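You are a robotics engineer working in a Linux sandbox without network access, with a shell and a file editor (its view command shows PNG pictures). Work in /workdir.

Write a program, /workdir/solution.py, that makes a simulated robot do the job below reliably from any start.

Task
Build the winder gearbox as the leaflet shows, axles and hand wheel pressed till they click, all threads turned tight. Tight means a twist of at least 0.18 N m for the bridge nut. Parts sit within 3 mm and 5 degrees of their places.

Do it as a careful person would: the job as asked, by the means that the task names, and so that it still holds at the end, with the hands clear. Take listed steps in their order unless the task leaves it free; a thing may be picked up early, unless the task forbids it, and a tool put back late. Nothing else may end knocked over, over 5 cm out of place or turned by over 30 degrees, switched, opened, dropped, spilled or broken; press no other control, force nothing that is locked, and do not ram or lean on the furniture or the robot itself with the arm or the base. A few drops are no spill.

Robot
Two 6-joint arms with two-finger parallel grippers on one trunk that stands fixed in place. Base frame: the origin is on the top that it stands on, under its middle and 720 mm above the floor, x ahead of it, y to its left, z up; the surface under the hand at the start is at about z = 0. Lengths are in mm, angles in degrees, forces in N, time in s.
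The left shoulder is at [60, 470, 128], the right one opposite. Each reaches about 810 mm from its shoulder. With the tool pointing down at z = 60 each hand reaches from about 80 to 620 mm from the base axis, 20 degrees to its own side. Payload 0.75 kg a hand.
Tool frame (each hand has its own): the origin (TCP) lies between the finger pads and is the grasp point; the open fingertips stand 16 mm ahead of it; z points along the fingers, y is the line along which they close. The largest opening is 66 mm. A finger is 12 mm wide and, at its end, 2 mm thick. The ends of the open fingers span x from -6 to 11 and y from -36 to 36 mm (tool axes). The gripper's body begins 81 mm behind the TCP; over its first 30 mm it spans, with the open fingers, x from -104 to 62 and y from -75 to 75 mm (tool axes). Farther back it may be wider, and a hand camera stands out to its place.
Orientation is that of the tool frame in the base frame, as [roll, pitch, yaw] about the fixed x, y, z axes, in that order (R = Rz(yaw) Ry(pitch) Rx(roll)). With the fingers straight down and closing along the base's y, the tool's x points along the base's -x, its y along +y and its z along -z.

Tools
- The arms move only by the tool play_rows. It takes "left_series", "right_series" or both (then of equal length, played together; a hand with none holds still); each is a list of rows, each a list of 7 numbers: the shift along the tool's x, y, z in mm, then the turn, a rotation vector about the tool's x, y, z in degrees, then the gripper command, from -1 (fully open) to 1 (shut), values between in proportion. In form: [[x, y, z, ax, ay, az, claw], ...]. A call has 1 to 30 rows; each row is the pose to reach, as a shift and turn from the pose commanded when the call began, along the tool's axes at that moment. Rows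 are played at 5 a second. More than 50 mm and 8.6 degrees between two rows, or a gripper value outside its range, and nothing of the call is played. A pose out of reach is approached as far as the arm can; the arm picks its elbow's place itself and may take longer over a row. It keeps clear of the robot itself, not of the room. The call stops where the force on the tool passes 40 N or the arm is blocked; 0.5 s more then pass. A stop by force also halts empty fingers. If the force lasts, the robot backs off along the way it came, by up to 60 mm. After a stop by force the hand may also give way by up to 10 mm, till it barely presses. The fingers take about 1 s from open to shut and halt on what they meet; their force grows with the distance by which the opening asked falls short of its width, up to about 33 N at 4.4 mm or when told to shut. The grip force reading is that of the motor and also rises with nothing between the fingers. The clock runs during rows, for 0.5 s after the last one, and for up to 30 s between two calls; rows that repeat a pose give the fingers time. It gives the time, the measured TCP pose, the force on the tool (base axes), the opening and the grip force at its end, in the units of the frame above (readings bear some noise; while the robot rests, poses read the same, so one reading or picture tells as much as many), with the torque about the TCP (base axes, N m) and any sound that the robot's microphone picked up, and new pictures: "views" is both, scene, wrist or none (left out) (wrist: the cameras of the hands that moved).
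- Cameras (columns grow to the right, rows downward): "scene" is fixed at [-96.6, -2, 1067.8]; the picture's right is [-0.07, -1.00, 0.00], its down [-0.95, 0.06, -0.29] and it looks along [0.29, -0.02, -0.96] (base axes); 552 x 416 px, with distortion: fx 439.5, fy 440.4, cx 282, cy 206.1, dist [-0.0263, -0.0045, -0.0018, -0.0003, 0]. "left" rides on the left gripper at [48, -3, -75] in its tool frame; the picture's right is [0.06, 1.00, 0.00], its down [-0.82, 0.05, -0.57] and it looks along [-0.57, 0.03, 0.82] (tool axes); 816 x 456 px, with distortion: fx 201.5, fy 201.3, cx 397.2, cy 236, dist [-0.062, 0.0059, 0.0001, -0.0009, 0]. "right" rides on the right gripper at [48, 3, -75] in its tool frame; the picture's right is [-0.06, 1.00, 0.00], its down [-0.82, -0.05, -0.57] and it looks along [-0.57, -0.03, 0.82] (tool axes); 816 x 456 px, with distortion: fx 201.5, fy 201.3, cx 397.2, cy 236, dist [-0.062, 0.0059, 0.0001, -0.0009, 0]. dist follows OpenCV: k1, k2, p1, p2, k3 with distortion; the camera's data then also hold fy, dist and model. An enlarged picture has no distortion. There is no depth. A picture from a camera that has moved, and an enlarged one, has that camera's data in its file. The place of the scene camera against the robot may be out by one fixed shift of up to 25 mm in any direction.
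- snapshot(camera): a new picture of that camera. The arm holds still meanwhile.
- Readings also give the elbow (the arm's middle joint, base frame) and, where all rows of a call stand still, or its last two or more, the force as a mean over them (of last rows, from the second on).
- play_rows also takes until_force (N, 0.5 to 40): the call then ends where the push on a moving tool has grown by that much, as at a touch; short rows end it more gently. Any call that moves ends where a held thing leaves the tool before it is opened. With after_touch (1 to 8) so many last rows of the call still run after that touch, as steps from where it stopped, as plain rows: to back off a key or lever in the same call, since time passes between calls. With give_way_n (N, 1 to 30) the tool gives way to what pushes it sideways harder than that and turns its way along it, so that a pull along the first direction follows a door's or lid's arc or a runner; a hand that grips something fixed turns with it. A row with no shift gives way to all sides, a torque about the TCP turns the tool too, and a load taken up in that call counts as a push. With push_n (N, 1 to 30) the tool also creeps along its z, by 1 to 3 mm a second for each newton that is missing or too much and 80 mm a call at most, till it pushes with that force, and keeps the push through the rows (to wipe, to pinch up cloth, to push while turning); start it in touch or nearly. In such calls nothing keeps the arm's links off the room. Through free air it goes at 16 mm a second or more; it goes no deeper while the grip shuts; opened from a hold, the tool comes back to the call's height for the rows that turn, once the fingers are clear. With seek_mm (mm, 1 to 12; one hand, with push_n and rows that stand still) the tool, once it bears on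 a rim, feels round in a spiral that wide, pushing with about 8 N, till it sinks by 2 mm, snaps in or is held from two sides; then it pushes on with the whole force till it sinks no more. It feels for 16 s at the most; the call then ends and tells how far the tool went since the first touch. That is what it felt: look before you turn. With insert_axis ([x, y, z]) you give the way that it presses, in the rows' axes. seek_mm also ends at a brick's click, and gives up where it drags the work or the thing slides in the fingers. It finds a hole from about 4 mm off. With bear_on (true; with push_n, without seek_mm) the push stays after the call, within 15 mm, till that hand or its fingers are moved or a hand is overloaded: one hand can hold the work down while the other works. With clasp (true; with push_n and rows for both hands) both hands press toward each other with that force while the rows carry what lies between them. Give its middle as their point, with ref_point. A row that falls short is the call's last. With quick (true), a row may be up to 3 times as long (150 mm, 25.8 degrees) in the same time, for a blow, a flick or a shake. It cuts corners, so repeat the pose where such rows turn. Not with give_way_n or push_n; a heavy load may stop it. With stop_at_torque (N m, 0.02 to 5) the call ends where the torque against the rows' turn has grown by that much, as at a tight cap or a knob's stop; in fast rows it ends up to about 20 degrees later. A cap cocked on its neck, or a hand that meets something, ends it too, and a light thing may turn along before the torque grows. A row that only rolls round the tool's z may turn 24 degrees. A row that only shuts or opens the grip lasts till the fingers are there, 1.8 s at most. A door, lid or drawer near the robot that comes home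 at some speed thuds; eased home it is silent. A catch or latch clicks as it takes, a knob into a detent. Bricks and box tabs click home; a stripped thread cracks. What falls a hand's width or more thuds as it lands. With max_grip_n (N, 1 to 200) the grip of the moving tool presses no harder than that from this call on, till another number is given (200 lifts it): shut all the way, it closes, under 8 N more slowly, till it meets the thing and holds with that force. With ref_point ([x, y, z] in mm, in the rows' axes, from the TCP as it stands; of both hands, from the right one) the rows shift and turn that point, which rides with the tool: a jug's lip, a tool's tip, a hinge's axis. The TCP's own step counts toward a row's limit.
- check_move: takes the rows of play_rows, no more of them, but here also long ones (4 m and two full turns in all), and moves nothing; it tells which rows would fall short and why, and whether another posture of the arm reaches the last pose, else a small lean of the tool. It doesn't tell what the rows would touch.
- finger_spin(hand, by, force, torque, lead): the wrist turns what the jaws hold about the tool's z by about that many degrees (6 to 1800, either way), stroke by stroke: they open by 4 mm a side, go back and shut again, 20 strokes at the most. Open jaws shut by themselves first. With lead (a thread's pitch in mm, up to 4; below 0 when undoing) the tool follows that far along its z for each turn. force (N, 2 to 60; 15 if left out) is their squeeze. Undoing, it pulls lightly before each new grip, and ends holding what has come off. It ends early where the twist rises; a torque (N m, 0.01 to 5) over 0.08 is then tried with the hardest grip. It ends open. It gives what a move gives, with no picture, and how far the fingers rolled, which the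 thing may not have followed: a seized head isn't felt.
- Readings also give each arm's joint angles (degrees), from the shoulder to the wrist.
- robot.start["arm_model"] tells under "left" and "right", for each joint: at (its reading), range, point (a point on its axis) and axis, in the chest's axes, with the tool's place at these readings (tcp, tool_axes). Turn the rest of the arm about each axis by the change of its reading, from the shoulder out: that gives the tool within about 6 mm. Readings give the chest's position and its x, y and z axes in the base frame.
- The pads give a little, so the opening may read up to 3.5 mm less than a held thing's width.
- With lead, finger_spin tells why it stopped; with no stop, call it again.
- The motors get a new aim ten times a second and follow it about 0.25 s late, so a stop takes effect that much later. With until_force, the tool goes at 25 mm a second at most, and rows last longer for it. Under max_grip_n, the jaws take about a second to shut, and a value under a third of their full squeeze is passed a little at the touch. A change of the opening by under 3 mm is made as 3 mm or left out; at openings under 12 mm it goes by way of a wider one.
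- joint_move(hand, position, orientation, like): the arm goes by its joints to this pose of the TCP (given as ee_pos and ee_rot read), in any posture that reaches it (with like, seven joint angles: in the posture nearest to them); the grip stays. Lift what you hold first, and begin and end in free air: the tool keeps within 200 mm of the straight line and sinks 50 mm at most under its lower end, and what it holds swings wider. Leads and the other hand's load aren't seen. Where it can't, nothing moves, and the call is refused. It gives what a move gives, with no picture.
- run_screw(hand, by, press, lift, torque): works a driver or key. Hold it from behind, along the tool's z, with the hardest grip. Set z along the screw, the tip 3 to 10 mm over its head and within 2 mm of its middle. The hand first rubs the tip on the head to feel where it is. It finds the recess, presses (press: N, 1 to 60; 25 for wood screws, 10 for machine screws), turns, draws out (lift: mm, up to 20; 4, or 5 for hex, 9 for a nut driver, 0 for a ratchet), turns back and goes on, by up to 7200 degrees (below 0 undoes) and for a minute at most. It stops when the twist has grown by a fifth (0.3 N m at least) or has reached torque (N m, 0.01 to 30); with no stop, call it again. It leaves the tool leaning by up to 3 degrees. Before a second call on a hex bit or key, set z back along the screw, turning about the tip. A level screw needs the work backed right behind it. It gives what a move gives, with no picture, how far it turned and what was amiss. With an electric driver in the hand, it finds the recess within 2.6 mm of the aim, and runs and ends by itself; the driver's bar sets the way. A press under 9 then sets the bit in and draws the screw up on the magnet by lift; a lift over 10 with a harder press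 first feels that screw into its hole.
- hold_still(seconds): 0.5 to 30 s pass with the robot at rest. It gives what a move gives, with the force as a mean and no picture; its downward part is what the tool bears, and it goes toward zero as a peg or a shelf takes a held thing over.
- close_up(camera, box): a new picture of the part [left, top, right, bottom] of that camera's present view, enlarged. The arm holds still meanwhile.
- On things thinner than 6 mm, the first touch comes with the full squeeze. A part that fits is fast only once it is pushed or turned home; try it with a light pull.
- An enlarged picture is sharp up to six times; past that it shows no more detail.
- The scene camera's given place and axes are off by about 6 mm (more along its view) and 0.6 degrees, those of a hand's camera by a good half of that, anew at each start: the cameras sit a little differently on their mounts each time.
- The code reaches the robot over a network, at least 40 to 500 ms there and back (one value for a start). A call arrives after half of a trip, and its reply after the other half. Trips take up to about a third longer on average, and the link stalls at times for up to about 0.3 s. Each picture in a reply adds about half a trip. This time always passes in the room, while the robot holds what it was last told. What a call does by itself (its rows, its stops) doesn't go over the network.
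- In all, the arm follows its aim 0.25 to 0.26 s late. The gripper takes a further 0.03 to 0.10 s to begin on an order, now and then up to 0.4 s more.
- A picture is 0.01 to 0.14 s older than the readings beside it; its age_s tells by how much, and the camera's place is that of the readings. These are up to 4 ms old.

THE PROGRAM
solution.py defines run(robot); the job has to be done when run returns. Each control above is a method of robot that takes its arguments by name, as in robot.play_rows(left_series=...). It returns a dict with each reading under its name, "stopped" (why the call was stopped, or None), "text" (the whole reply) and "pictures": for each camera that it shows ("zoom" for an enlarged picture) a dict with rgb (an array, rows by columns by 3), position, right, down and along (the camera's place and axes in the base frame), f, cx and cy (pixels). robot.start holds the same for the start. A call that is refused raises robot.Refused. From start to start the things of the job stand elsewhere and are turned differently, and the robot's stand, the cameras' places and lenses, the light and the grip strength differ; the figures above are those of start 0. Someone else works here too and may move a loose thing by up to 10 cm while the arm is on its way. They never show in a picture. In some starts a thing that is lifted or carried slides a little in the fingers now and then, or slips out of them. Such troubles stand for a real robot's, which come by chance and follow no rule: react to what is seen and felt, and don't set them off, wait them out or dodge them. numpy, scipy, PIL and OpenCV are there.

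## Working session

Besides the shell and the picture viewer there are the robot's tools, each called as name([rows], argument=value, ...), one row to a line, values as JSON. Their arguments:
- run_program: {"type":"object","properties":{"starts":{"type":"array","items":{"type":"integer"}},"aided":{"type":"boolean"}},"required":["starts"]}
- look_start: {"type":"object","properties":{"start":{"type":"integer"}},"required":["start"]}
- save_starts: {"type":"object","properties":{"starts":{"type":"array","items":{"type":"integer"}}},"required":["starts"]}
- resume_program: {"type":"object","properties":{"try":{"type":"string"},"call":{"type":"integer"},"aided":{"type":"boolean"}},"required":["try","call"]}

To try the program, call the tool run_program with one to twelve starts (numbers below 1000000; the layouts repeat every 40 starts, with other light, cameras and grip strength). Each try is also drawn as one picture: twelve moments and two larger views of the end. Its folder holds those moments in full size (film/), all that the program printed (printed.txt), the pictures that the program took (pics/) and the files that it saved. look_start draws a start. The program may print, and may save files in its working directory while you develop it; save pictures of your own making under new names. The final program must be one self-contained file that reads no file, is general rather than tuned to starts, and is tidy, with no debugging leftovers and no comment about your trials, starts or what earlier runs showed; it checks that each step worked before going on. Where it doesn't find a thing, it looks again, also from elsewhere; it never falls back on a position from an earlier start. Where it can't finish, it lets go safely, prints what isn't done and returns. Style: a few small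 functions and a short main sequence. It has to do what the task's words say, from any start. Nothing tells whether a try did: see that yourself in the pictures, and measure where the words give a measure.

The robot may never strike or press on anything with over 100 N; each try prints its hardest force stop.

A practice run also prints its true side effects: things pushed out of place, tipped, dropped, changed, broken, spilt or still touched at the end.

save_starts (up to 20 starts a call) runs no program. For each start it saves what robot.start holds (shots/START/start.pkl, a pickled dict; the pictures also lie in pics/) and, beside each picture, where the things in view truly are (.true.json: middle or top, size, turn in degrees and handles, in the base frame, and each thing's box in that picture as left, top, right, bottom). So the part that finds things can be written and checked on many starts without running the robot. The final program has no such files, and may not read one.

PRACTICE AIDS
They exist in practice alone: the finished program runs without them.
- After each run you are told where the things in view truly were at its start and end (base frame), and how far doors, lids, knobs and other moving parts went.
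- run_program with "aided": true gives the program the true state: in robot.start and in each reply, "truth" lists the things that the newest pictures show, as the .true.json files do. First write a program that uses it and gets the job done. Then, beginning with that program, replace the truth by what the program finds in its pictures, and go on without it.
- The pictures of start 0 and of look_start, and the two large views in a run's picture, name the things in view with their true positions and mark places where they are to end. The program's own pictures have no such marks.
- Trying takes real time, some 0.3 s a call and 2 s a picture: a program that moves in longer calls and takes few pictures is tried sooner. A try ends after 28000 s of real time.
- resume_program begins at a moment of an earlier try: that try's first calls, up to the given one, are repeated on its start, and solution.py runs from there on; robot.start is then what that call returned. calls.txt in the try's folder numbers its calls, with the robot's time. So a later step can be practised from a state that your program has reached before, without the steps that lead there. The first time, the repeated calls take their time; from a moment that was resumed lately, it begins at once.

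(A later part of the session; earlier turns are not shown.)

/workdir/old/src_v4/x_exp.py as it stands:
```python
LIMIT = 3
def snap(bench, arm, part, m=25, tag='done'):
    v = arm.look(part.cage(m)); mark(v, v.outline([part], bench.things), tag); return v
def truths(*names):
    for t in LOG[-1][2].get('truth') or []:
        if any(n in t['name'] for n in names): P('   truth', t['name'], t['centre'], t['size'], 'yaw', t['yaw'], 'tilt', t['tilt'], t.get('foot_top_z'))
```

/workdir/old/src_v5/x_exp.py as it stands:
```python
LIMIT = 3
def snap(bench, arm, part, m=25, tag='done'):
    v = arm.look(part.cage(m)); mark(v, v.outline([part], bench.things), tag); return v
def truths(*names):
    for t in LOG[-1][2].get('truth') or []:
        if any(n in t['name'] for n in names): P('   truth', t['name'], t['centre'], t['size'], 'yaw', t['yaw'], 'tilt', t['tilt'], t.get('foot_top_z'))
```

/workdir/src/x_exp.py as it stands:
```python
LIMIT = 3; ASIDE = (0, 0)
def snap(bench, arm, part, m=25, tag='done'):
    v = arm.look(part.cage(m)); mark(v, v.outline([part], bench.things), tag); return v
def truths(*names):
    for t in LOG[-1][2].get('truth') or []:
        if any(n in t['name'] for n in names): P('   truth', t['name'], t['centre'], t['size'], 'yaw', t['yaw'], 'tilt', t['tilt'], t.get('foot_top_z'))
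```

```bash
cd /workdir; grep -v "fit " runs/044_start12/out.txt | cut -c1-110; cat tmp/t59.out
```

```text
[750] move hand wheel [ 175.47 -150.85    0.  ] 0.03 right (0, 255, 255) False
[758] gripped 40.60 [0.98 0.48 7.4 ]
[763] held 0.49 0.87 [ 0.42 -1.02  0.09] [-1.91 -0.17 -1.41]
[768] move hand wheel [95. 50.  0.] 0.10 left (0, 60, 105) True
[775] gripped 40.30 [-0.89  0.47  7.48]
[777] ===== held t 1433.70
[780] held 0.96 0.96 [-0.01 -0.05 -0.  ] [ 0.29 -0.01 -0.42]
[780]   bed 0.93
[782] held 0.97 0.97 [-0.02 -0.03  0.  ] [ 0.1   0.01 -0.3 ]
[782]   bed 0.92
[783]   centre [-0.95 -0.69]
[784]   centre [ 0.43 -0.37]
[785]   centre [0.23 0.89]
[786]   centre [-1.24 -1.72]
[787]   centre [-0.03  1.63]
[788]   centre [-0.12 -0.88]
[789]   centre [0.27 0.99]
[790]   centre [ 0.03 -0.46]
[791] drop [-0.84 -1.16 10.49 -0.45  0.41] F [2.2, -6.7, 1.1] w 40.30
[791]   centre [0.3 1.4]
[792]   centre [ 0.12 -0.46]
[793]   centre [0.06 1.58]
[794]   centre [ 0.28 -0.07]
[794] drop [-0.23  0.16 10.63 -0.1   0.2 ] F [1.5, -5.1, -0.3] w 40.30
[799]   bed 0.85
[799] seated 0.84
[800] press hand wheel -72.70 left 105
[802]   bed 0.89
[804]   centre [ 0.53 -0.18]
[807] heard: pop
[808] heard: snap
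[812] click 0 28 [2.0, -1.7, 33.7] [-0.1  -1.78 -0.5 ]
[815] DONE
[815] ===== end t 1479.20
0 9s br l0:0 | nu l0:0 | nu l0:0@275,0 r0:0 | ha r0:0@115,0 l0:0
1 7s br r8:3 | nu l0:0 | nu l0:0@195,0 r0:0 | ha r0:0@195,0 l0:0
2 7s br r8:3 | nu l0:0 | nu l0:0@195,0 r0:0 | ha r0:0@195,0 l0:0
3 3s br r0:1 | nu l0:0@195,0 r0:0 | nu l0:1 | ha r0:0
4 4s br l0:2 | nu l0:0@195,0 r0:0 | nu l0:0 | ha r0:0
5 8s br l8:2 | nu l0:0 | nu l0:0@195,0 r0:0 | ha r0:0@175,0 l0:0
6 0s br l0:2 | nu l0:2 | nu l0:0 | ha r0:0
7 3s br r0:0 | nu l0:0 | nu l0:0@195,0 r0:0 | ha r0:0
8 7s br r0:0 | nu l0:0 | nu l0:0@195,0 r0:0 | ha r0:0@195,0 l0:0
9 8s br r0:1 | nu l0:0 | nu l0:0@175,0 r0:0 | ha r0:0@155,0 l0:0
10 3s br r0:2 | nu l0:0@175,0 r0:0 | nu l0:0 | ha r0:0
11 7s br r0:0 | nu l0:0 | nu l0:0@175,0 r0:0 | ha r0:0@175,0 l0:0
12 8s br l0:0 | nu l0:0 | nu l0:0@135,25 r0:0 | ha r0:0@115,0 l0:0
13 3s br l0:0 | nu l0:0 | nu l0:2 | ha r0:0@115,0 l0:0
14 3s br r0:2 | nu l0:0@175,0 r0:0 | nu l0:0 | ha r0:0
15 7s br r8:2 | nu l0:0 | nu l0:0@175,0 r0:0 | ha r0:0@175,0 l0:0
16 6s br r8:3 | nu l0:0 | nu l0:0@195,0 r0:0 | ha r0:0@195,0 l0:0
17 3s br r-8:4 | nu l0:0@195,0 r0:0 | nu l0:0 | ha r0:0
18 6s br r8:2 | nu l0:0 | nu l0:0@195,0 r0:0 | ha r0:0@195,0 l0:0
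19 8s br r0:0 | nu l0:0 | nu l0:0@175,0 r0:0 | ha r0:0@155,0 l0:0
20 3s br r0:0 | nu l0:0 | nu l0:0@195,0 r0:0 | ha r0:0
21 6s br r0:0 | nu l0:0@195,0 r0:0 | nu l0:0@195,0 r0:0 | ha r0:0
22 7s br r8:3 | nu l0:0 | nu l0:0@195,0 r0:0 | ha r0:0@195,0 l0:0
23 3s br r0:0 | nu l0:0 | nu l0:0@175,25 r0:0 | ha r0:0
24 3s br r0:0 | nu l0:2 | nu l0:0@195,25 r0:0 | ha r0:1
25 7s br l0:0 | nu l0:0 | nu l0:0@175,0 r0:0 | ha r0:0@175,0 l0:0
26 3s br l0:2 | nu l0:0@175,0 r0:0 | nu l0:0 | ha r0:0
27 8s br r8:1 | nu l0:0 | nu l0:0@175,25 r0:0 | ha r0:0@155,0 l0:0
28 8s br l8:2 | nu l0:0 | nu l0:0@195,0 r0:0 | ha r0:0@195,0 l0:0
29 8s br r0:1 | nu l0:0 | nu l0:0@195,0 r0:0 | ha r0:0@195,0 l0:0
30 8s br r8:3 | nu l0:0 | nu l0:0@195,0 r0:0 | ha r0:0@195,0 l0:0
31 7s br r8:2 | nu l0:0 | nu l0:0@195,0 r0:0 | ha r0:0@195,0 l0:0
32 4s br l-16:4 | nu l0:0@175,0 r0:0 | nu l0:0 | ha r0:0
33 8s br r8:2 | nu l0:0 | nu l0:0@195,0 r0:0 | ha r0:0@195,0 l0:0
34 8s br l8:2 | nu l0:0 | nu l0:0@195,0 r0:0 | ha r0:0@195,0 l0:0
35 7s br r0:0 | nu l0:0 | nu l0:0@195,0 r0:0 | ha r0:0@195,0 l0:0
36 4s br r8:3 | nu l0:0 | nu l0:0@115,-25 r0:0 | ha r0:0
37 7s br r8:3 | nu l0:0 | nu l0:0@195,0 r0:0 | ha r0:0@195,0 l0:0
```

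```bash
cd /workdir; ls; wc -l src/*.py; cat tmp/full.sh tmp/wheel.sh tmp/mk.sh
```

```text
old
pics
runs
shots
solution.py
src
start0
tmp
  116 src/a_math.py
  166 src/b_shapes.py
  153 src/c_vision.py
  191 src/d_arm.py
   76 src/dev.py
   71 src/e_cal.py
  108 src/f_plan.py
  184 src/g_find.py
  369 src/h_job.py
    6 src/x_exp.py
 1440 total
cd /workdir; sh tmp/mk.sh <<'EOF'
@guarded
def run(robot):
    rb, arms, bench = begin(robot)
    calibrate(bench); checkpoint(bench, 'calibrated'); survey(bench); build(bench); P('DONE')
EOF
sh /workdir/tmp/mk.sh <<EOF
@guarded
def run(robot):
    global LIMIT, ASIDE; LIMIT = 0; ASIDE = $1
    rb, arms, bench = begin(robot, '040_start12', 750)
    bench.rests = [Thing('rest', pose((315.5, 32.3, 0), (0, 0, -75)))]
    install(bench, LEAFLET[-1]); snap(bench, arms[0], bench.things[-1]); press(bench, bench.things[-1]); snap(bench, arms[0], bench.things[-1]); P('DONE')
EOF
cd /workdir; cat src/[a-w]_*.py src/dev.py src/x_exp.py - > solution.py
```

```bash
cd /workdir; cat src/a_math.py src/d_arm.py
```

```text
from collections import namedtuple
from itertools import combinations, product

import cv2
import numpy as np
from numpy.linalg import inv, norm
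from scipy.ndimage import gaussian_filter1d
from scipy.optimize import least_squares
from scipy.spatial.transform import Rotation

UP = np.array([0.0, 0.0, 1.0])

# ---------------------------------------------------------------- poses (mm, degrees)


def pose(place=(0, 0, 0), turn=(0, 0, 0)):
    """A 4 x 4 pose from a place and a rotation vector."""
    T = np.eye(4)
    T[:3, :3] = cv2.Rodrigues(np.radians(np.array(turn, float)))[0]
    T[:3, 3] = place
    return T


def shift(x, y, z):
    return pose((x, y, z))


def spin(axis, angle):
    return pose(turn=np.eye(3)[axis] * angle)


def twist(x):
    return pose(x[:3], x[3:6])


def untwist(T):
    return np.r_[T[:3, 3], Rotation.from_matrix(T[:3, :3]).as_rotvec(degrees=True)]


def carry(T, points):
    return np.asarray(points, float) @ T[:3, :3].T + T[:3, 3]


def unit(v):
    return v / (norm(v, axis=-1, keepdims=True) + 1e-12)


def heading(v):
    return np.degrees(np.arctan2(v[1], v[0]))


def wrap(angle):
    return (angle + 180) % 360 - 180


def downward(place, yaw, lean=0):
    """Fingers down, the camera on the side `yaw`; `lean` tips the fingers away from it."""
    return pose(place, (0, 0, yaw)) @ spin(0, 180) @ spin(1, -lean)


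# ---------------------------------------------------------------- arm geometry

SHOULDER = np.array([60.0, 470.0, 128.0])
UPPER_ARM, FOREARM, HAND = np.hypot(300, 60), 300.0, 199.7
CRANK = np.degrees(np.arctan2(60, 300))
STIFFNESS = np.array([0.75, 4.4, 4.0, 0.18, 0.65, 0.18])  # N m per degree
FRICTION = np.array([0.35, 0.65, 0.6, 0.2, 0.2, 0.35])  # degrees that a joint trails its aim
MOUNT = {1: twist([47.6, -2.9, -74.1, -28.07, -26.45, 83.63]),
         -1: twist([48.0, 3.05, -74.7, -26.86, -28.53, 90.21])}


def links(q, side):
    """The frames after each joint: waist, shoulder, elbow, forearm roll, wrist pitch, tool roll."""
    frames = [pose(SHOULDER * [1, side, 1], (0, 0, q[0]))]
    for step in (spin(1, q[1]), pose((60, 0, 300), (0, q[2] - 90, 0)),
                 pose((FOREARM, 0, 0), (q[3], 0, 0)), spin(1, q[4]),
                 spin(1, 90) @ pose((0, 0, HAND), (0, 0, q[5]))):
        frames.append(frames[-1] @ step)
    return frames


def tool_at(q, side):
    return links(q, side)[-1]


def wrist_of(T, side):
    return T[:3, 3] - HAND * T[:3, 2] - SHOULDER * [1, side, 1]


def joints_for(T, side):
    wrist = wrist_of(T, side)
    span = norm(wrist)

    def corner(a, b, c):
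        return np.degrees(np.arccos(np.clip((a * a + b * b - c * c) / (2 * a * b), -1, 1)))

    waist = heading(wrist)
    shoulder = heading((wrist[2], norm(wrist[:2]))) - corner(UPPER_ARM, span, FOREARM) - CRANK
    elbow = 180 - corner(UPPER_ARM, FOREARM, span) + CRANK
    rest = inv(spin(2, waist) @ spin(1, shoulder + elbow - 90)) @ T @ spin(1, -90)
    return np.r_[waist, shoulder, elbow, Rotation.from_matrix(rest[:3, :3]).as_euler("XYX", degrees=True)]


def sag(q):
    """How far each motor's aim must lead its joint to bear the arm's weight."""
    waist, *_, tool = links(q, 1)
    out, across = tool[:3, 2] @ waist[:3, :2]
    upper, fore = np.sin(np.radians(q[1] + CRANK)), np.sin(np.radians(q[1] + q[2]))
    return np.array([0, -0.45 * upper - 0.9 * fore - 0.3 * out, -0.63 * fore - 0.2 * out,
                     0.6 * across, -0.25 * out, 0])


def levers(q, side, point):
    """Which way and how far this point moves for a degree of each joint."""
    return np.radians([np.cross(frame[:3, axis], point - frame[:3, 3])
                       for frame, axis in zip(links(q, side), (2, 1, 1, 0, 1, 2))])


# ---------------------------------------------------------------- one arm


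class Trouble(Exception):
    """A step went wrong."""


class Arm:
    """Moves in true poses: `fault` holds the offsets of its joints and of its hand."""

    def __init__(self, robot, side, readings):
        self.robot, self.side, self.readings = robot, side, readings
        self.name = "left" if side > 0 else "right"
        self.fault, self.mount = np.zeros(12), MOUNT[side]
        self.astray, self.fingers_seen = True, False
        self.opening, self.command, self.lag, self.clicks = 66.0, None, np.zeros(3), 0

    def call(self, control, **arguments):
        reply = getattr(self.robot, control)(**arguments)
        self.readings.update(reply)
        heard = " ".join(line for line in reply["text"].split("\n") if line.startswith("heard"))
        self.clicks += heard.count("snap") - heard.count("pop")
        return reply

    def reading(self, key):
        return self.readings[f"{self.name}_{key}"]

    @property
    def q(self):
        turn = Rotation.from_euler("xyz", self.reading("ee_rot"), degrees=True).as_rotvec(degrees=True)
        return joints_for(pose(self.reading("ee_pos"), turn), self.side)

    @property
    def T(self):
        return self.tool(self.q, self.fault)

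    @property
    def width(self):
        return self.reading("gripper_width")

    def tool(self, q, fault):
        return tool_at(q + fault[:6], self.side) @ twist(fault[6:])

    def levers(self, point):
        return levers(self.q + self.fault[:6], self.side, point)

    def aim(self, T):
        q = joints_for(T @ inv(twist(self.fault[6:])), self.side) - self.fault[:6]
        return q + sag(q)

    def jump(self, q):
        """Goes to these joint aims by the robot's own planner, which also makes the command known."""
        T = tool_at(q, self.side)
        self.call("joint_move", hand=self.name, position=T[:3, 3].tolist(), like=self.reading("joint angles"),
                  orientation=Rotation.from_matrix(T[:3, :3]).as_euler("xyz", degrees=True).tolist())
        self.command, self.astray = q, False

    def play(self, keys, **options):
        """Plays joint aims, one a row, with more rows between those that lie too far apart."""
        aims = []
        for a, b in zip([self.command, *keys], keys):
            step = untwist(inv(tool_at(a, self.side)) @ tool_at(b, self.side))
            rows = max(norm(step[:3]) / 45, norm(step[3:]) / 8) if any(a[:5] != b[:5]) else 0
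            aims += list(np.linspace(a, b, int(rows) + 2)[1:])
        for first in range(0, len(aims), 30):
            origin, batch = inv(tool_at(self.command, self.side)), aims[first:first + 30]
            rows = [[*untwist(origin @ tool_at(q, self.side)).tolist(), 1 - self.opening / 33] for q in batch]
            reply = self.call("play_rows", **{self.name + "_series": rows}, views="none", **options)
            self.command = batch[-1]
            if reply["stopped"] or "out of reach" in reply["text"]:
                self.command, self.astray = self.q + (0 if reply["stopped"] else sag(self.q)), True
                raise Trouble(reply["stopped"] or f"the {self.name} arm does not reach")

    def travel(self, T, rest=2):
        """Goes through free air, swinging round the shoulder, the wrist the way its joints allow."""
        if self.astray:
            self.jump(self.q + sag(self.q))
        start, end, axis = self.command, self.aim(T), SHOULDER * [1, self.side, 0]
        a, b = (tool_at(q, self.side)[:3, 3] - axis for q in (start, end))
        ends = np.array([(np.radians(heading(p)), norm(p[:2]), p[2]) for p in (a, b)])
        turn = abs(end - start)
        count = int(max(norm(np.diff(ends, axis=0) * (ends[:, 1].max(), 1, 1)) / 35, turn.max() / 5,
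                        turn[[0, 3, 5]].sum() / 7)) + 1
        aims = []
        for share in np.arange(1, count + 1) / count:
            angle, radius, z = ends[0] + (ends[1] - ends[0]) * share
            step = tool_at(start + (end - start) * share, self.side)
            step[:3, 3] = axis + (min(radius * np.cos(angle), max(a[0], b[0], 220)), radius * np.sin(angle), z)
            aims.append(joints_for(step, self.side))
        self.play(aims + [end] * rest)

    def glide(self, T, step=10, rest=2, **options):
        """Goes in a straight line from where the tool is, leading each joint by its friction."""
        origin = self.T
        way = untwist(inv(origin) @ T)
        count = int(max(norm(way[:3]) / step, norm(way[3:]) / 5)) + 1
        aims = np.array([self.aim(origin @ twist(way * i / count)) for i in range(count + 1)])
        aims = list(aims[1:] + FRICTION * np.clip((aims[1:] - aims[0]) / 0.15, -1, 1))
        self.play(aims + aims[-1:] * rest, **options)

    def lower(self, T, step=5, rest=1):
        """Glides down through free air and learns how far the fingertips trail."""
        self.glide(pose(-self.lag) @ T, step, rest)
        off = carry(self.T, TIP) - carry(T, TIP)
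        self.lag = np.clip(self.lag + off * (0.5, 0.5, 0.7), (-2, -2, -5), (2, 2, 5))

    def centre(self, point, target, within):
        """Aims a point of the tool at the target by the wrist alone; returns the shoulder's turn that is left to reach it.

        The joints stick and slip, so the fewer of them move, the truer is the way."""
        aims = self.q + sag(self.q)
        for _ in range(8):
            place = carry(self.T, point)
            ways = self.levers(place)[[1, 3, 4]]
            drop, *turns = np.linalg.solve(ways.T, target - place)
            off = np.abs(turns) * norm(ways[1:], axis=1)
            P('  centre', off * np.sign(turns))
            if norm(off) < within:
                break
            aims = aims + np.r_[0, 0, 0, (turns + 0.1 * np.sign(turns)) * (off > within / 2), 0]
            self.play([aims] * 2)
        return drop

    def dip(self, point, target, depth):
        """Sinks a point of the tool past the target by the shoulder alone."""
        drop = self.centre(point, target, 0.6) + depth / norm(self.levers(target)[1])
        leads = np.r_[0, np.linspace(0.4, FRICTION[1] + drop, 7)]
        self.play([self.q + sag(self.q) + (0, lead, 0, 0, 0, 0) for lead in leads])

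    def rise(self, z, rest=0):
        """Lifts the fingertips straight up to this height."""
        self.glide(pose(UP * max(15, z - carry(self.T, TIP)[2])) @ self.T, 15, rest)

    def push(self, force, point):
        """Bears down on a point harder by this force, each joint led by just what it yields."""
        lead = np.degrees(self.levers(point)) @ UP * -force / 1000 / STIFFNESS
        self.play([self.command + lead * share for share in (0.5, 1, 1, 1)])

    def click(self, point, most, relief=0):
        """Bears down ever harder till it clicks, then takes that load off, and `relief` more, the way it came."""
        clicks, load = self.clicks, 0
        while self.clicks <= clicks and load < most and self.reading("ft_force")[2] < 33:
            self.push(4, point)
            load += 4
        P('click', self.clicks - clicks, load, self.reading('ft_force'), carry(self.T, TIP) - point)
        self.push(-load - relief, point)

    def roll(self, angle, step, **options):
        """Turns the last joint alone to this angle; returns whether no torque stopped it."""
        angles = np.linspace(self.command[5], angle, int(abs(angle - self.command[5]) / step) + 2)[1:]
        try:
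            self.play([np.r_[self.command[:5], a] for a in angles], **options)
        except Trouble as stop:
            if "torque" not in str(stop):
                raise
            return False
        return True

    def grip(self, opening, **options):
        rows = 2 + int(abs(self.width - opening) / 12)
        self.opening = opening
        self.play([self.command] * rows, **options)

    def look(self, points=None):
        """An enlarged picture that takes in these points, or all that lies below the hand."""
        T, size = self.T @ self.mount, np.array([816, 456])
        uv = np.array([(198, 5), (596, 223)])
        if points is not None:
            p = carry(inv(T), points)
            xy = np.clip(p[:, :2] / np.maximum(p[:, 2:], 1), -2, 2)
            uv = xy * (1 + BARREL * np.minimum((xy ** 2).sum(1, keepdims=True), 3)) * FOCAL + CENTRE
        half = size / 2 * np.clip(((np.ptp(uv, axis=0) + 10) / size).max(), 1 / 6, 0.8)
        middle = np.clip((uv.min(0) + uv.max(0)) / 2, half, size - half)
        box = [int(round(edge)) for edge in (*(middle - half), *(middle + half))]
        picture = self.call("close_up", camera=self.name, box=box)["pictures"]["zoom"]
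        return View(picture, T, Thing("fingers", self.T, shape=Fingers(self.width)))

    def find_fingers(self):
        """Learns how the camera sits on its mount from where it sees the fingers."""
        edges = moved(self.T, Fingers(self.width).edges(None))
        view = self.look(carry(self.T, TIP + [(x, y, 0) for x in (-25, 25) for y in (-60, 60)]))
        moves = np.array([move + UP * z for move in grid(9, 1) for z in np.arange(-15, 16, 1.5)]) @ self.T[:3, :3].T
        best = pose(moves[match(view, edges, moves, 0.7).argmax()])
        found, share = fit(view, best @ self.T @ pose(TIP), moved(best, edges), np.repeat([5, 0.2], 3), (1.5, 1, 0.7))
        if share > 0.6:
            self.mount, self.fingers_seen = pose(TIP) @ inv(found) @ self.T @ self.mount, True


FOCAL, CENTRE, BARREL = 201.5, (397.2, 236), -0.062
```

```bash
cd /workdir; cat src/h_job.py
```

```text
# ---------------------------------------------------------------- the bench

Step = namedtuple("Step", "name x z entry")  # a seat on the bed, and the height at which the part meets its pin
LEAFLET = [*(Step("axle", i * PITCH, AXLE_FOOT, BED_TOP) for i in range(-2, 3)),
           Step("short spacer", 0, 16, 70), Step("medium spacer", PITCH, 16, 70), Step("long spacer", 2 * PITCH, 16, 70),
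           Step("input gear", -2 * PITCH, 16, 70), Step("double gear", -PITCH, 16, 70), Step("double gear", 0, 25, 70),
           Step("double gear", PITCH, 34, 70), Step("output gear", 2 * PITCH, 43, 70),
           Step("pillar", -STUD_X, 16, 78), Step("pillar", STUD_X, 16, 78), Step("bridge", 0, 64, 78),
           Step("nut", -STUD_X, 70, 81), Step("nut", STUD_X, 70, 81), Step("hand wheel", -2 * PITCH, 75, 83)]


class Bench:
    """The two arms and all that is known to stand on the table."""

    def __init__(self, robot):
        readings = dict(robot.start)
        self.arms = [Arm(robot, side, readings) for side in (1, -1)]
        self.bed, self.rack = Thing("bed", NOWHERE), Thing("rack", NOWHERE)
        self.backdrop, self.rests, self.tours, self.last = 340, [], 0, LEAFLET[0]
        self.things = [self.bed, self.rack, *(Thing("stud", shift(x, 0, BED_TOP), self.bed) for x in (-STUD_X, STUD_X)),
                       *(Thing("axle", shift(38 * i, 0, AXLE_FOOT), self.rack) for i in range(-2, 3)),
                       *(Thing(step.name, NOWHERE) for step in LEAFLET if step.name != "axle")]

    def others(self, part):
        return [thing for thing in self.things if thing is not part]

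    def family(self, part):
        """The part and what rides on it, but for what may turn its teeth any way."""
        return [part] + [thing for thing in self.things if thing.base is part and len(thing.shape.turns) != 8 and thing.name != "nut"]

    def is_free(self, place):
        return all(thing.gap(place + UP) > 5 for thing in self.things)

    def held(self, arm):
        return next((thing for thing in self.things if thing.base is arm), None)

    def open_steps(self):
        """What is left to do, in order; the farthest axle hole comes first, so that the nearer ones can pass axles on."""
        steps = [step for step in LEAFLET if all(thing.step != step for thing in self.things)]
        axles = sorted((step for step in steps if step.name == "axle"),
                       key=lambda step: -norm(carry(self.bed.T, (step.x, 0, 0)) - SHOULDER))
        return axles + steps[len(axles):]

    def unclicked(self):
        fits = [thing for thing in self.things if thing.step and thing.name in ("axle", "hand wheel")]
        return fits if sum(arm.clicks for arm in self.arms) < len(fits) else []

    def make_way(self, arm):
        """Parks the other arm."""
        for other in self.arms:
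            parking = downward((250, 470 * other.side, 230), 180)
            if other is not arm and norm((other.T - parking)[:3, 3]) > 40:
                other.travel(parking, rest=0)

    def tour(self):
        """Pictures of the whole table top, taken from other places each time."""
        aside = (0, 0, 30, -25)[self.tours % 4]
        self.tours += 1
        for arm in [arm for arm in self.arms if not self.held(arm)]:
            self.make_way(arm)
            arm.opening = 66
            for x, y in ((320, 120), (125, 100), (135, 260), (320, 300), (300, 500)):
                arm.travel(downward((x, (y + aside) * arm.side, 270), 180 + aside), rest=4)
                yield arm.look()


# ---------------------------------------------------------------- handling


def holds(arm, part):
    return abs(arm.width + 1.5 - GRIPS[part.name].width) < 2.7


def approach(move, part, height):
    """The hand's pose with the fingertips so high above the part's foot."""
    yaw = move.pick_yaw
    if part.name == "bridge":
        yaw += wrap(2 * (heading(part.T[:3, 0]) - yaw)) / 2
    return hand_at(part.place + UP * height, yaw, move.lean) @ shift(TIP[0] * (part.name == "nut"), 0, 0)


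def hover(bench, move, part):
    bench.make_way(move.arm)
    move.arm.opening = GRIPS[part.name].width + 12
    move.arm.travel(approach(move, part, CLEAR + 5 - part.place[2]), rest=4)


def pick(bench, move, part):
    arm, grip = move.arm, GRIPS[part.name]
    hover(bench, move, part)
    for reach, height, step in ((12, part.shape.height + 8, 20), (3, grip.height, 8)):
        if not locate(bench, arm, part, reach):
            raise Trouble(f"the {part.name} is not where it was")
        arm.lower(approach(move, part, height), step, rest=4 if reach > 3 else 2)
    held = inv(arm.T) @ part.T
    arm.grip(0)
    P('gripped', arm.width, carry(inv(held), TIP))
    if not holds(arm, part):
        raise Trouble(f"the fingers missed the {part.name}")
    held[1, 3] -= carry(held, UP * grip.height)[1]
    part.origin, part.base, part.at, part.step = part.T, arm, held, None
    part.place_yaw, part.lean = move.place_yaw, move.lean
    arm.glide(pose(UP * 20) @ arm.T, rest=0)
    arm.glide(pose(UP * max(0, CLEAR - part.place[2])) @ arm.T, step=30, rest=0)


def let_go(arm, part, base, T):
    arm.glide(arm.T, rest=0)
    arm.grip(arm.width + 12, max_grip_n=200)
    part.base = base
    part.T = T
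    arm.rise(CLEAR + 15, rest=3)


def turned_to_place(part, place):
    """The pose that the held part gets at this place when the hand turns as planned."""
    return pose(place, (0, 0, heading((downward(place, part.place_yaw, part.lean) @ part.at)[:3, 0])))


def set_down(bench, part, T):
    """Stands the held part on the table."""
    arm = part.base
    arm.travel(pose(UP * CLEAR) @ T @ inv(part.at), rest=0)
    arm.glide(pose(UP * 18) @ T @ inv(part.at), step=25, rest=4)
    see_held(arm.look(part.cage(8)), arm, part)
    arm.lower(pose(UP * 5) @ T @ inv(part.at))
    arm.glide(pose(-UP - arm.lag) @ T @ inv(part.at), step=3)
    let_go(arm, part, None, T)


FEELERS = (0, 0), (0, 0), (1.3, 0), (-1.3, 0), (0, 1.3), (0, -1.3), (2.5, 0), (-2.5, 0)


class Fitting:
    """A held part on its way to its seat on the bed."""

    def __init__(self, bench, part, step):
        self.bench, self.arm, self.part, self.step = bench, part.base, part, step
        self.seat = shift(step.x, 0, step.z)
        if part.name != "bridge":
            self.seat = inv(bench.bed.T) @ turned_to_place(part, carry(bench.bed.T, self.seat[:3, 3]))
            self.seat = pose(self.seat[:3, 3], (0, 0, heading(self.seat[:3, 0])))

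    @property
    def height(self):
        return carry(inv(self.bench.bed.T), self.part.place)[2]

    def hand(self, z, turn=0):
        return self.bench.bed.T @ shift(0, 0, z - self.step.z) @ self.seat @ spin(2, turn) @ inv(self.part.at)

    def come_over(self):
        self.bench.make_way(self.arm)
        self.arm.travel(self.hand(max(CLEAR, self.step.entry + 34)), rest=0)

    def line_up(self, above):
        """Holds the part over its seat and looks at both in one picture."""
        arm, part, bed = self.arm, self.part, self.bench.bed
        arm.glide(self.hand(self.step.entry + above), step=12, rest=4)
        if part.name == "input gear":
            arm.grip(0, max_grip_n=3)
        if not holds(arm, part):
            raise Trouble(f"the {part.name} has slipped")
        view = arm.look(np.vstack([part.cage(6), carry(bed.T, grid(42, 84) + (self.step.x, 0, BED_TOP))]))
        see_held(view, arm, part)
        see_bed(self.bench, view)

    def coax(self):
        """Works a part that has caught on the bevel further in; returns whether it is in."""
        arm = self.arm
        for force in (0, 0, 12, 0) if self.part.name != "input gear" else (0,):
            if self.height < self.step.entry - 3.5:
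                return True
            if force:
                arm.glide(arm.T, rest=0)
                arm.push(force, self.part.place)
            else:
                arm.glide(pose(-UP * (3 + max(0, arm.lag[2]))) @ arm.T, step=2)
            tip('coax', self)
        return self.height < self.step.entry - 3.5

    def enter(self):
        """Starts the part on its pin or in its hole, feeling round if it does not go at once."""
        arm, part, entry = self.arm, self.part, self.step.entry
        for aside in FEELERS:
            self.line_up(18)
            arm.lower(self.hand(entry + 5) @ shift(*aside, 0), rest=2)
            arm.dip(part.at[:3, 3], carry(self.hand(entry) @ shift(*aside, 0), part.at[:3, 3]), 7)
            tip('enter', self)
            entered = self.coax()
            if part.name == "input gear":
                see_held(arm.look(part.cage(12)), arm, part)
            if entered and self.height < entry - 3.5:
                return
        raise Trouble(f"the {part.name} does not go on")

    def drop(self):
        """Lets the part fall the last bit onto its pin, which a push aside would spring out of the bed."""
        arm, entry = self.arm, self.step.entry
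        self.line_up(18)
        self.line_up(7)
        for _ in range(8):
            if not 2 < self.height - entry < 5:
                arm.glide(pose(UP * np.clip(entry + 3.5 - self.height, -2, 2)) @ arm.T, step=1)
            point = self.part.at[:3, 3]
            arm.centre(point, carry(self.hand(self.height) @ shift(*ASIDE, 0), point), 0.35)
            tip('drop', self)
            if self.height - entry < 6 and norm(carry(inv(self.bench.bed.T @ self.seat), self.part.place)[:2] - ASIDE) < 0.4:
                break
        arm.grip(arm.width + 5)

    def sink(self):
        """Lowers the part to its seat, turning a gear till its teeth mesh."""
        self.arm.glide(self.hand(self.step.z - 1), step=8)
        tip('down', self)
        for turn in (3, 6, 9, 12, 15, 9, 3, -3) if "gear" in self.part.name else (0, 0):
            if self.height > self.step.z + 4:
                self.arm.glide(self.hand(self.height - 3 - 3 * (not turn), turn=turn), rest=1)
                tip(turn, self)
        if self.height > self.step.z + 4:
            raise Trouble(f"the {self.part.name} does not go down")

    def release(self):
        let_go(self.arm, self.part, self.bench.bed, self.bench.bed.T @ self.seat)


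def tighten(arm):
    """Runs the held nut down its stud, stroke by stroke, and turns it tight."""
    start, turned, drag = arm.T, 0, []
    for _ in range(12):
        arm.play([np.r_[arm.aim(pose(-UP * (2 + min(turned / 360, 4.5))) @ start)[:5], arm.command[5]]])
        begun = arm.q[5]
        if arm.roll(150, 10.1, stop_at_torque=0.15):
            drag.append(arm.reading("moment")[2])
        else:
            for _ in range(15):
                arm.roll(arm.command[5] + 1, 2)
                if arm.reading("moment")[2] > np.median(drag or [0.15]) + TIGHT:
                    P('tight', turned + arm.q[5] - begun, arm.reading('moment')[2], np.array(drag), carry(inv(start), arm.T[:3, 3]))
                    return
        turned += arm.q[5] - begun
        P('turned', turned, carry(inv(start), arm.T[:3, 3]), arm.reading('ft_force'), arm.reading('moment')[2])
        arm.grip(38)
        arm.roll(-150, 22)
        arm.grip(0)
    raise Trouble("a nut does not come tight")


TIGHT = 0.27  # N m, with a margin for the reading's noise


def press(bench, part):
    """Presses on a part's top with the shut fingertips till it clicks."""
    def top(above=0):
        return carry(part.T, UP * (part.shape.height + above))

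    _, yaw, arm = min(((*stance(bench, arm, top(), Grip(0, 0), 0, ALL_ROUND, part), arm) for arm in bench.arms), key=first)
    P('press', part.name, part.at[0, 3], arm.name, yaw)
    bench.make_way(arm)
    arm.opening = 0
    arm.travel(hand_at(top(35), yaw), rest=4)
    see_bed(bench, arm.look(carry(bench.bed.T, grid(42, 84) + (part.at[0, 3], 0, 40))))
    arm.lower(hand_at(top(20), yaw))
    arm.lower(hand_at(top(5), yaw), rest=2)
    arm.dip(TIP, top(), 3)
    arm.click(top(), 48, relief=20)
    arm.rise(CLEAR + 15)


# ---------------------------------------------------------------- the job


def fetch(bench, step):
    """Takes up a part for this step; what is out of one hand's reach is passed on by way of a stop."""
    for straight in (False, True):
        goal = bench.bed.T @ shift(step.x, 0, step.z)
        parts = [t for t in bench.things if t.name == step.name and not t.step and t.place[2] > NOWHERE[2, 3] / 2]
        if not parts:
            raise Trouble(f"the {step.name} is not to be seen")
        part = min(parts, key=lambda part: best_move(bench, part, part.T, goal, LEANS).cost)
        move = next_move(bench, part, goal, straight)
        P('move', part.name, part.place, move.cost, move.arm.name, move[2:5], move.goal is goal)
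        pick(bench, move, part)
        if move.goal is goal:
            return part
        if part.name == "axle":
            fitting = Fitting(bench, part, step._replace(x=carry(inv(bench.bed.T), move.goal[:3, 3])[0]))
            fitting.come_over()
            fitting.enter()
            fitting.release()
        else:
            set_down(bench, part, turned_to_place(part, move.goal[:3, 3]))
    raise Trouble(f"the {step.name} is out of reach")


def install(bench, step):
    part = next(filter(None, map(bench.held, bench.arms)), None) or fetch(bench, step)
    arm, fitting = part.base, Fitting(bench, part, step)
    clicks = arm.clicks
    checkpoint(bench, 'held')
    try:
        fitting.come_over()
        if part.name == "hand wheel":
            fitting.drop()
        else:
            fitting.enter()
        if part.name == "nut":
            tighten(arm)
        elif part.name not in ("input gear", "hand wheel"):
            fitting.sink()
        if part.name == "axle" and arm.clicks <= clicks:
            arm.click(part.place, 12)
    except Trouble as trouble:
        P('SLIP?', trouble, arm.width)
        if holds(arm, part) or norm((part.place - carry(bench.bed.T, (step.x, 0, 0)))[:2]) > 10:
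            raise
    fitting.release()
    part.step, bench.last = step, step
    see_seated(bench, arm, part)


def click_home(bench):
    """Presses axles and hand wheel, those nearest to the last work first, till every one has clicked and stayed so."""
    fitted = {thing.name: thing for thing in bench.things if thing.step}
    parts = sorted(bench.unclicked(), key=lambda part: (abs(part.step.x - bench.last.x), part.name == "axle"))
    parts = [part for part in parts if part.step != LEAFLET[0] or "input gear" not in fitted]
    nearest = [part for part in parts if part.step.x == bench.last.x]
    for part in nearest + (parts if bench.last.name != "input gear" else []):
        if bench.unclicked():
            press(bench, part)
    if bench.unclicked() and "input gear" in fitted and "bridge" not in fitted:
        gear = fitted["input gear"]
        move = min((best_move(bench, gear, gear.T, stop, LEANS) for stop in stops(bench, gear)), key=first)
        pick(bench, move, gear)
        set_down(bench, gear, turned_to_place(gear, move.goal[:3, 3]))
        bench.last = LEAFLET[0]
    elif bench.unclicked():
        raise Trouble("an axle or the hand wheel does not click")


def clear_hands(bench):
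    """Lifts both hands out of the work and notes what they have lost."""
    for arm in bench.arms:
        part = bench.held(arm)
        if part and not holds(arm, part):
            part.lose()
        if not bench.held(arm):
            arm.grip(min(66, arm.width + 12), max_grip_n=200)
        if carry(arm.T, TIP)[2] < CLEAR + 60:
            arm.rise(CLEAR + 60)


def build(bench):
    setbacks = 0
    while bench.unclicked() or bench.open_steps():
        checkpoint(bench, 'click' if bench.unclicked() else bench.open_steps()[0])
        try:
            if bench.unclicked() and not any(map(bench.held, bench.arms)):
                click_home(bench)
            else:
                install(bench, bench.open_steps()[0])
        except Trouble as trouble:
            setbacks += 1
            P('TROUBLE', trouble)
            if setbacks > LIMIT:
                raise
            clear_hands(bench)
            survey(bench)
```

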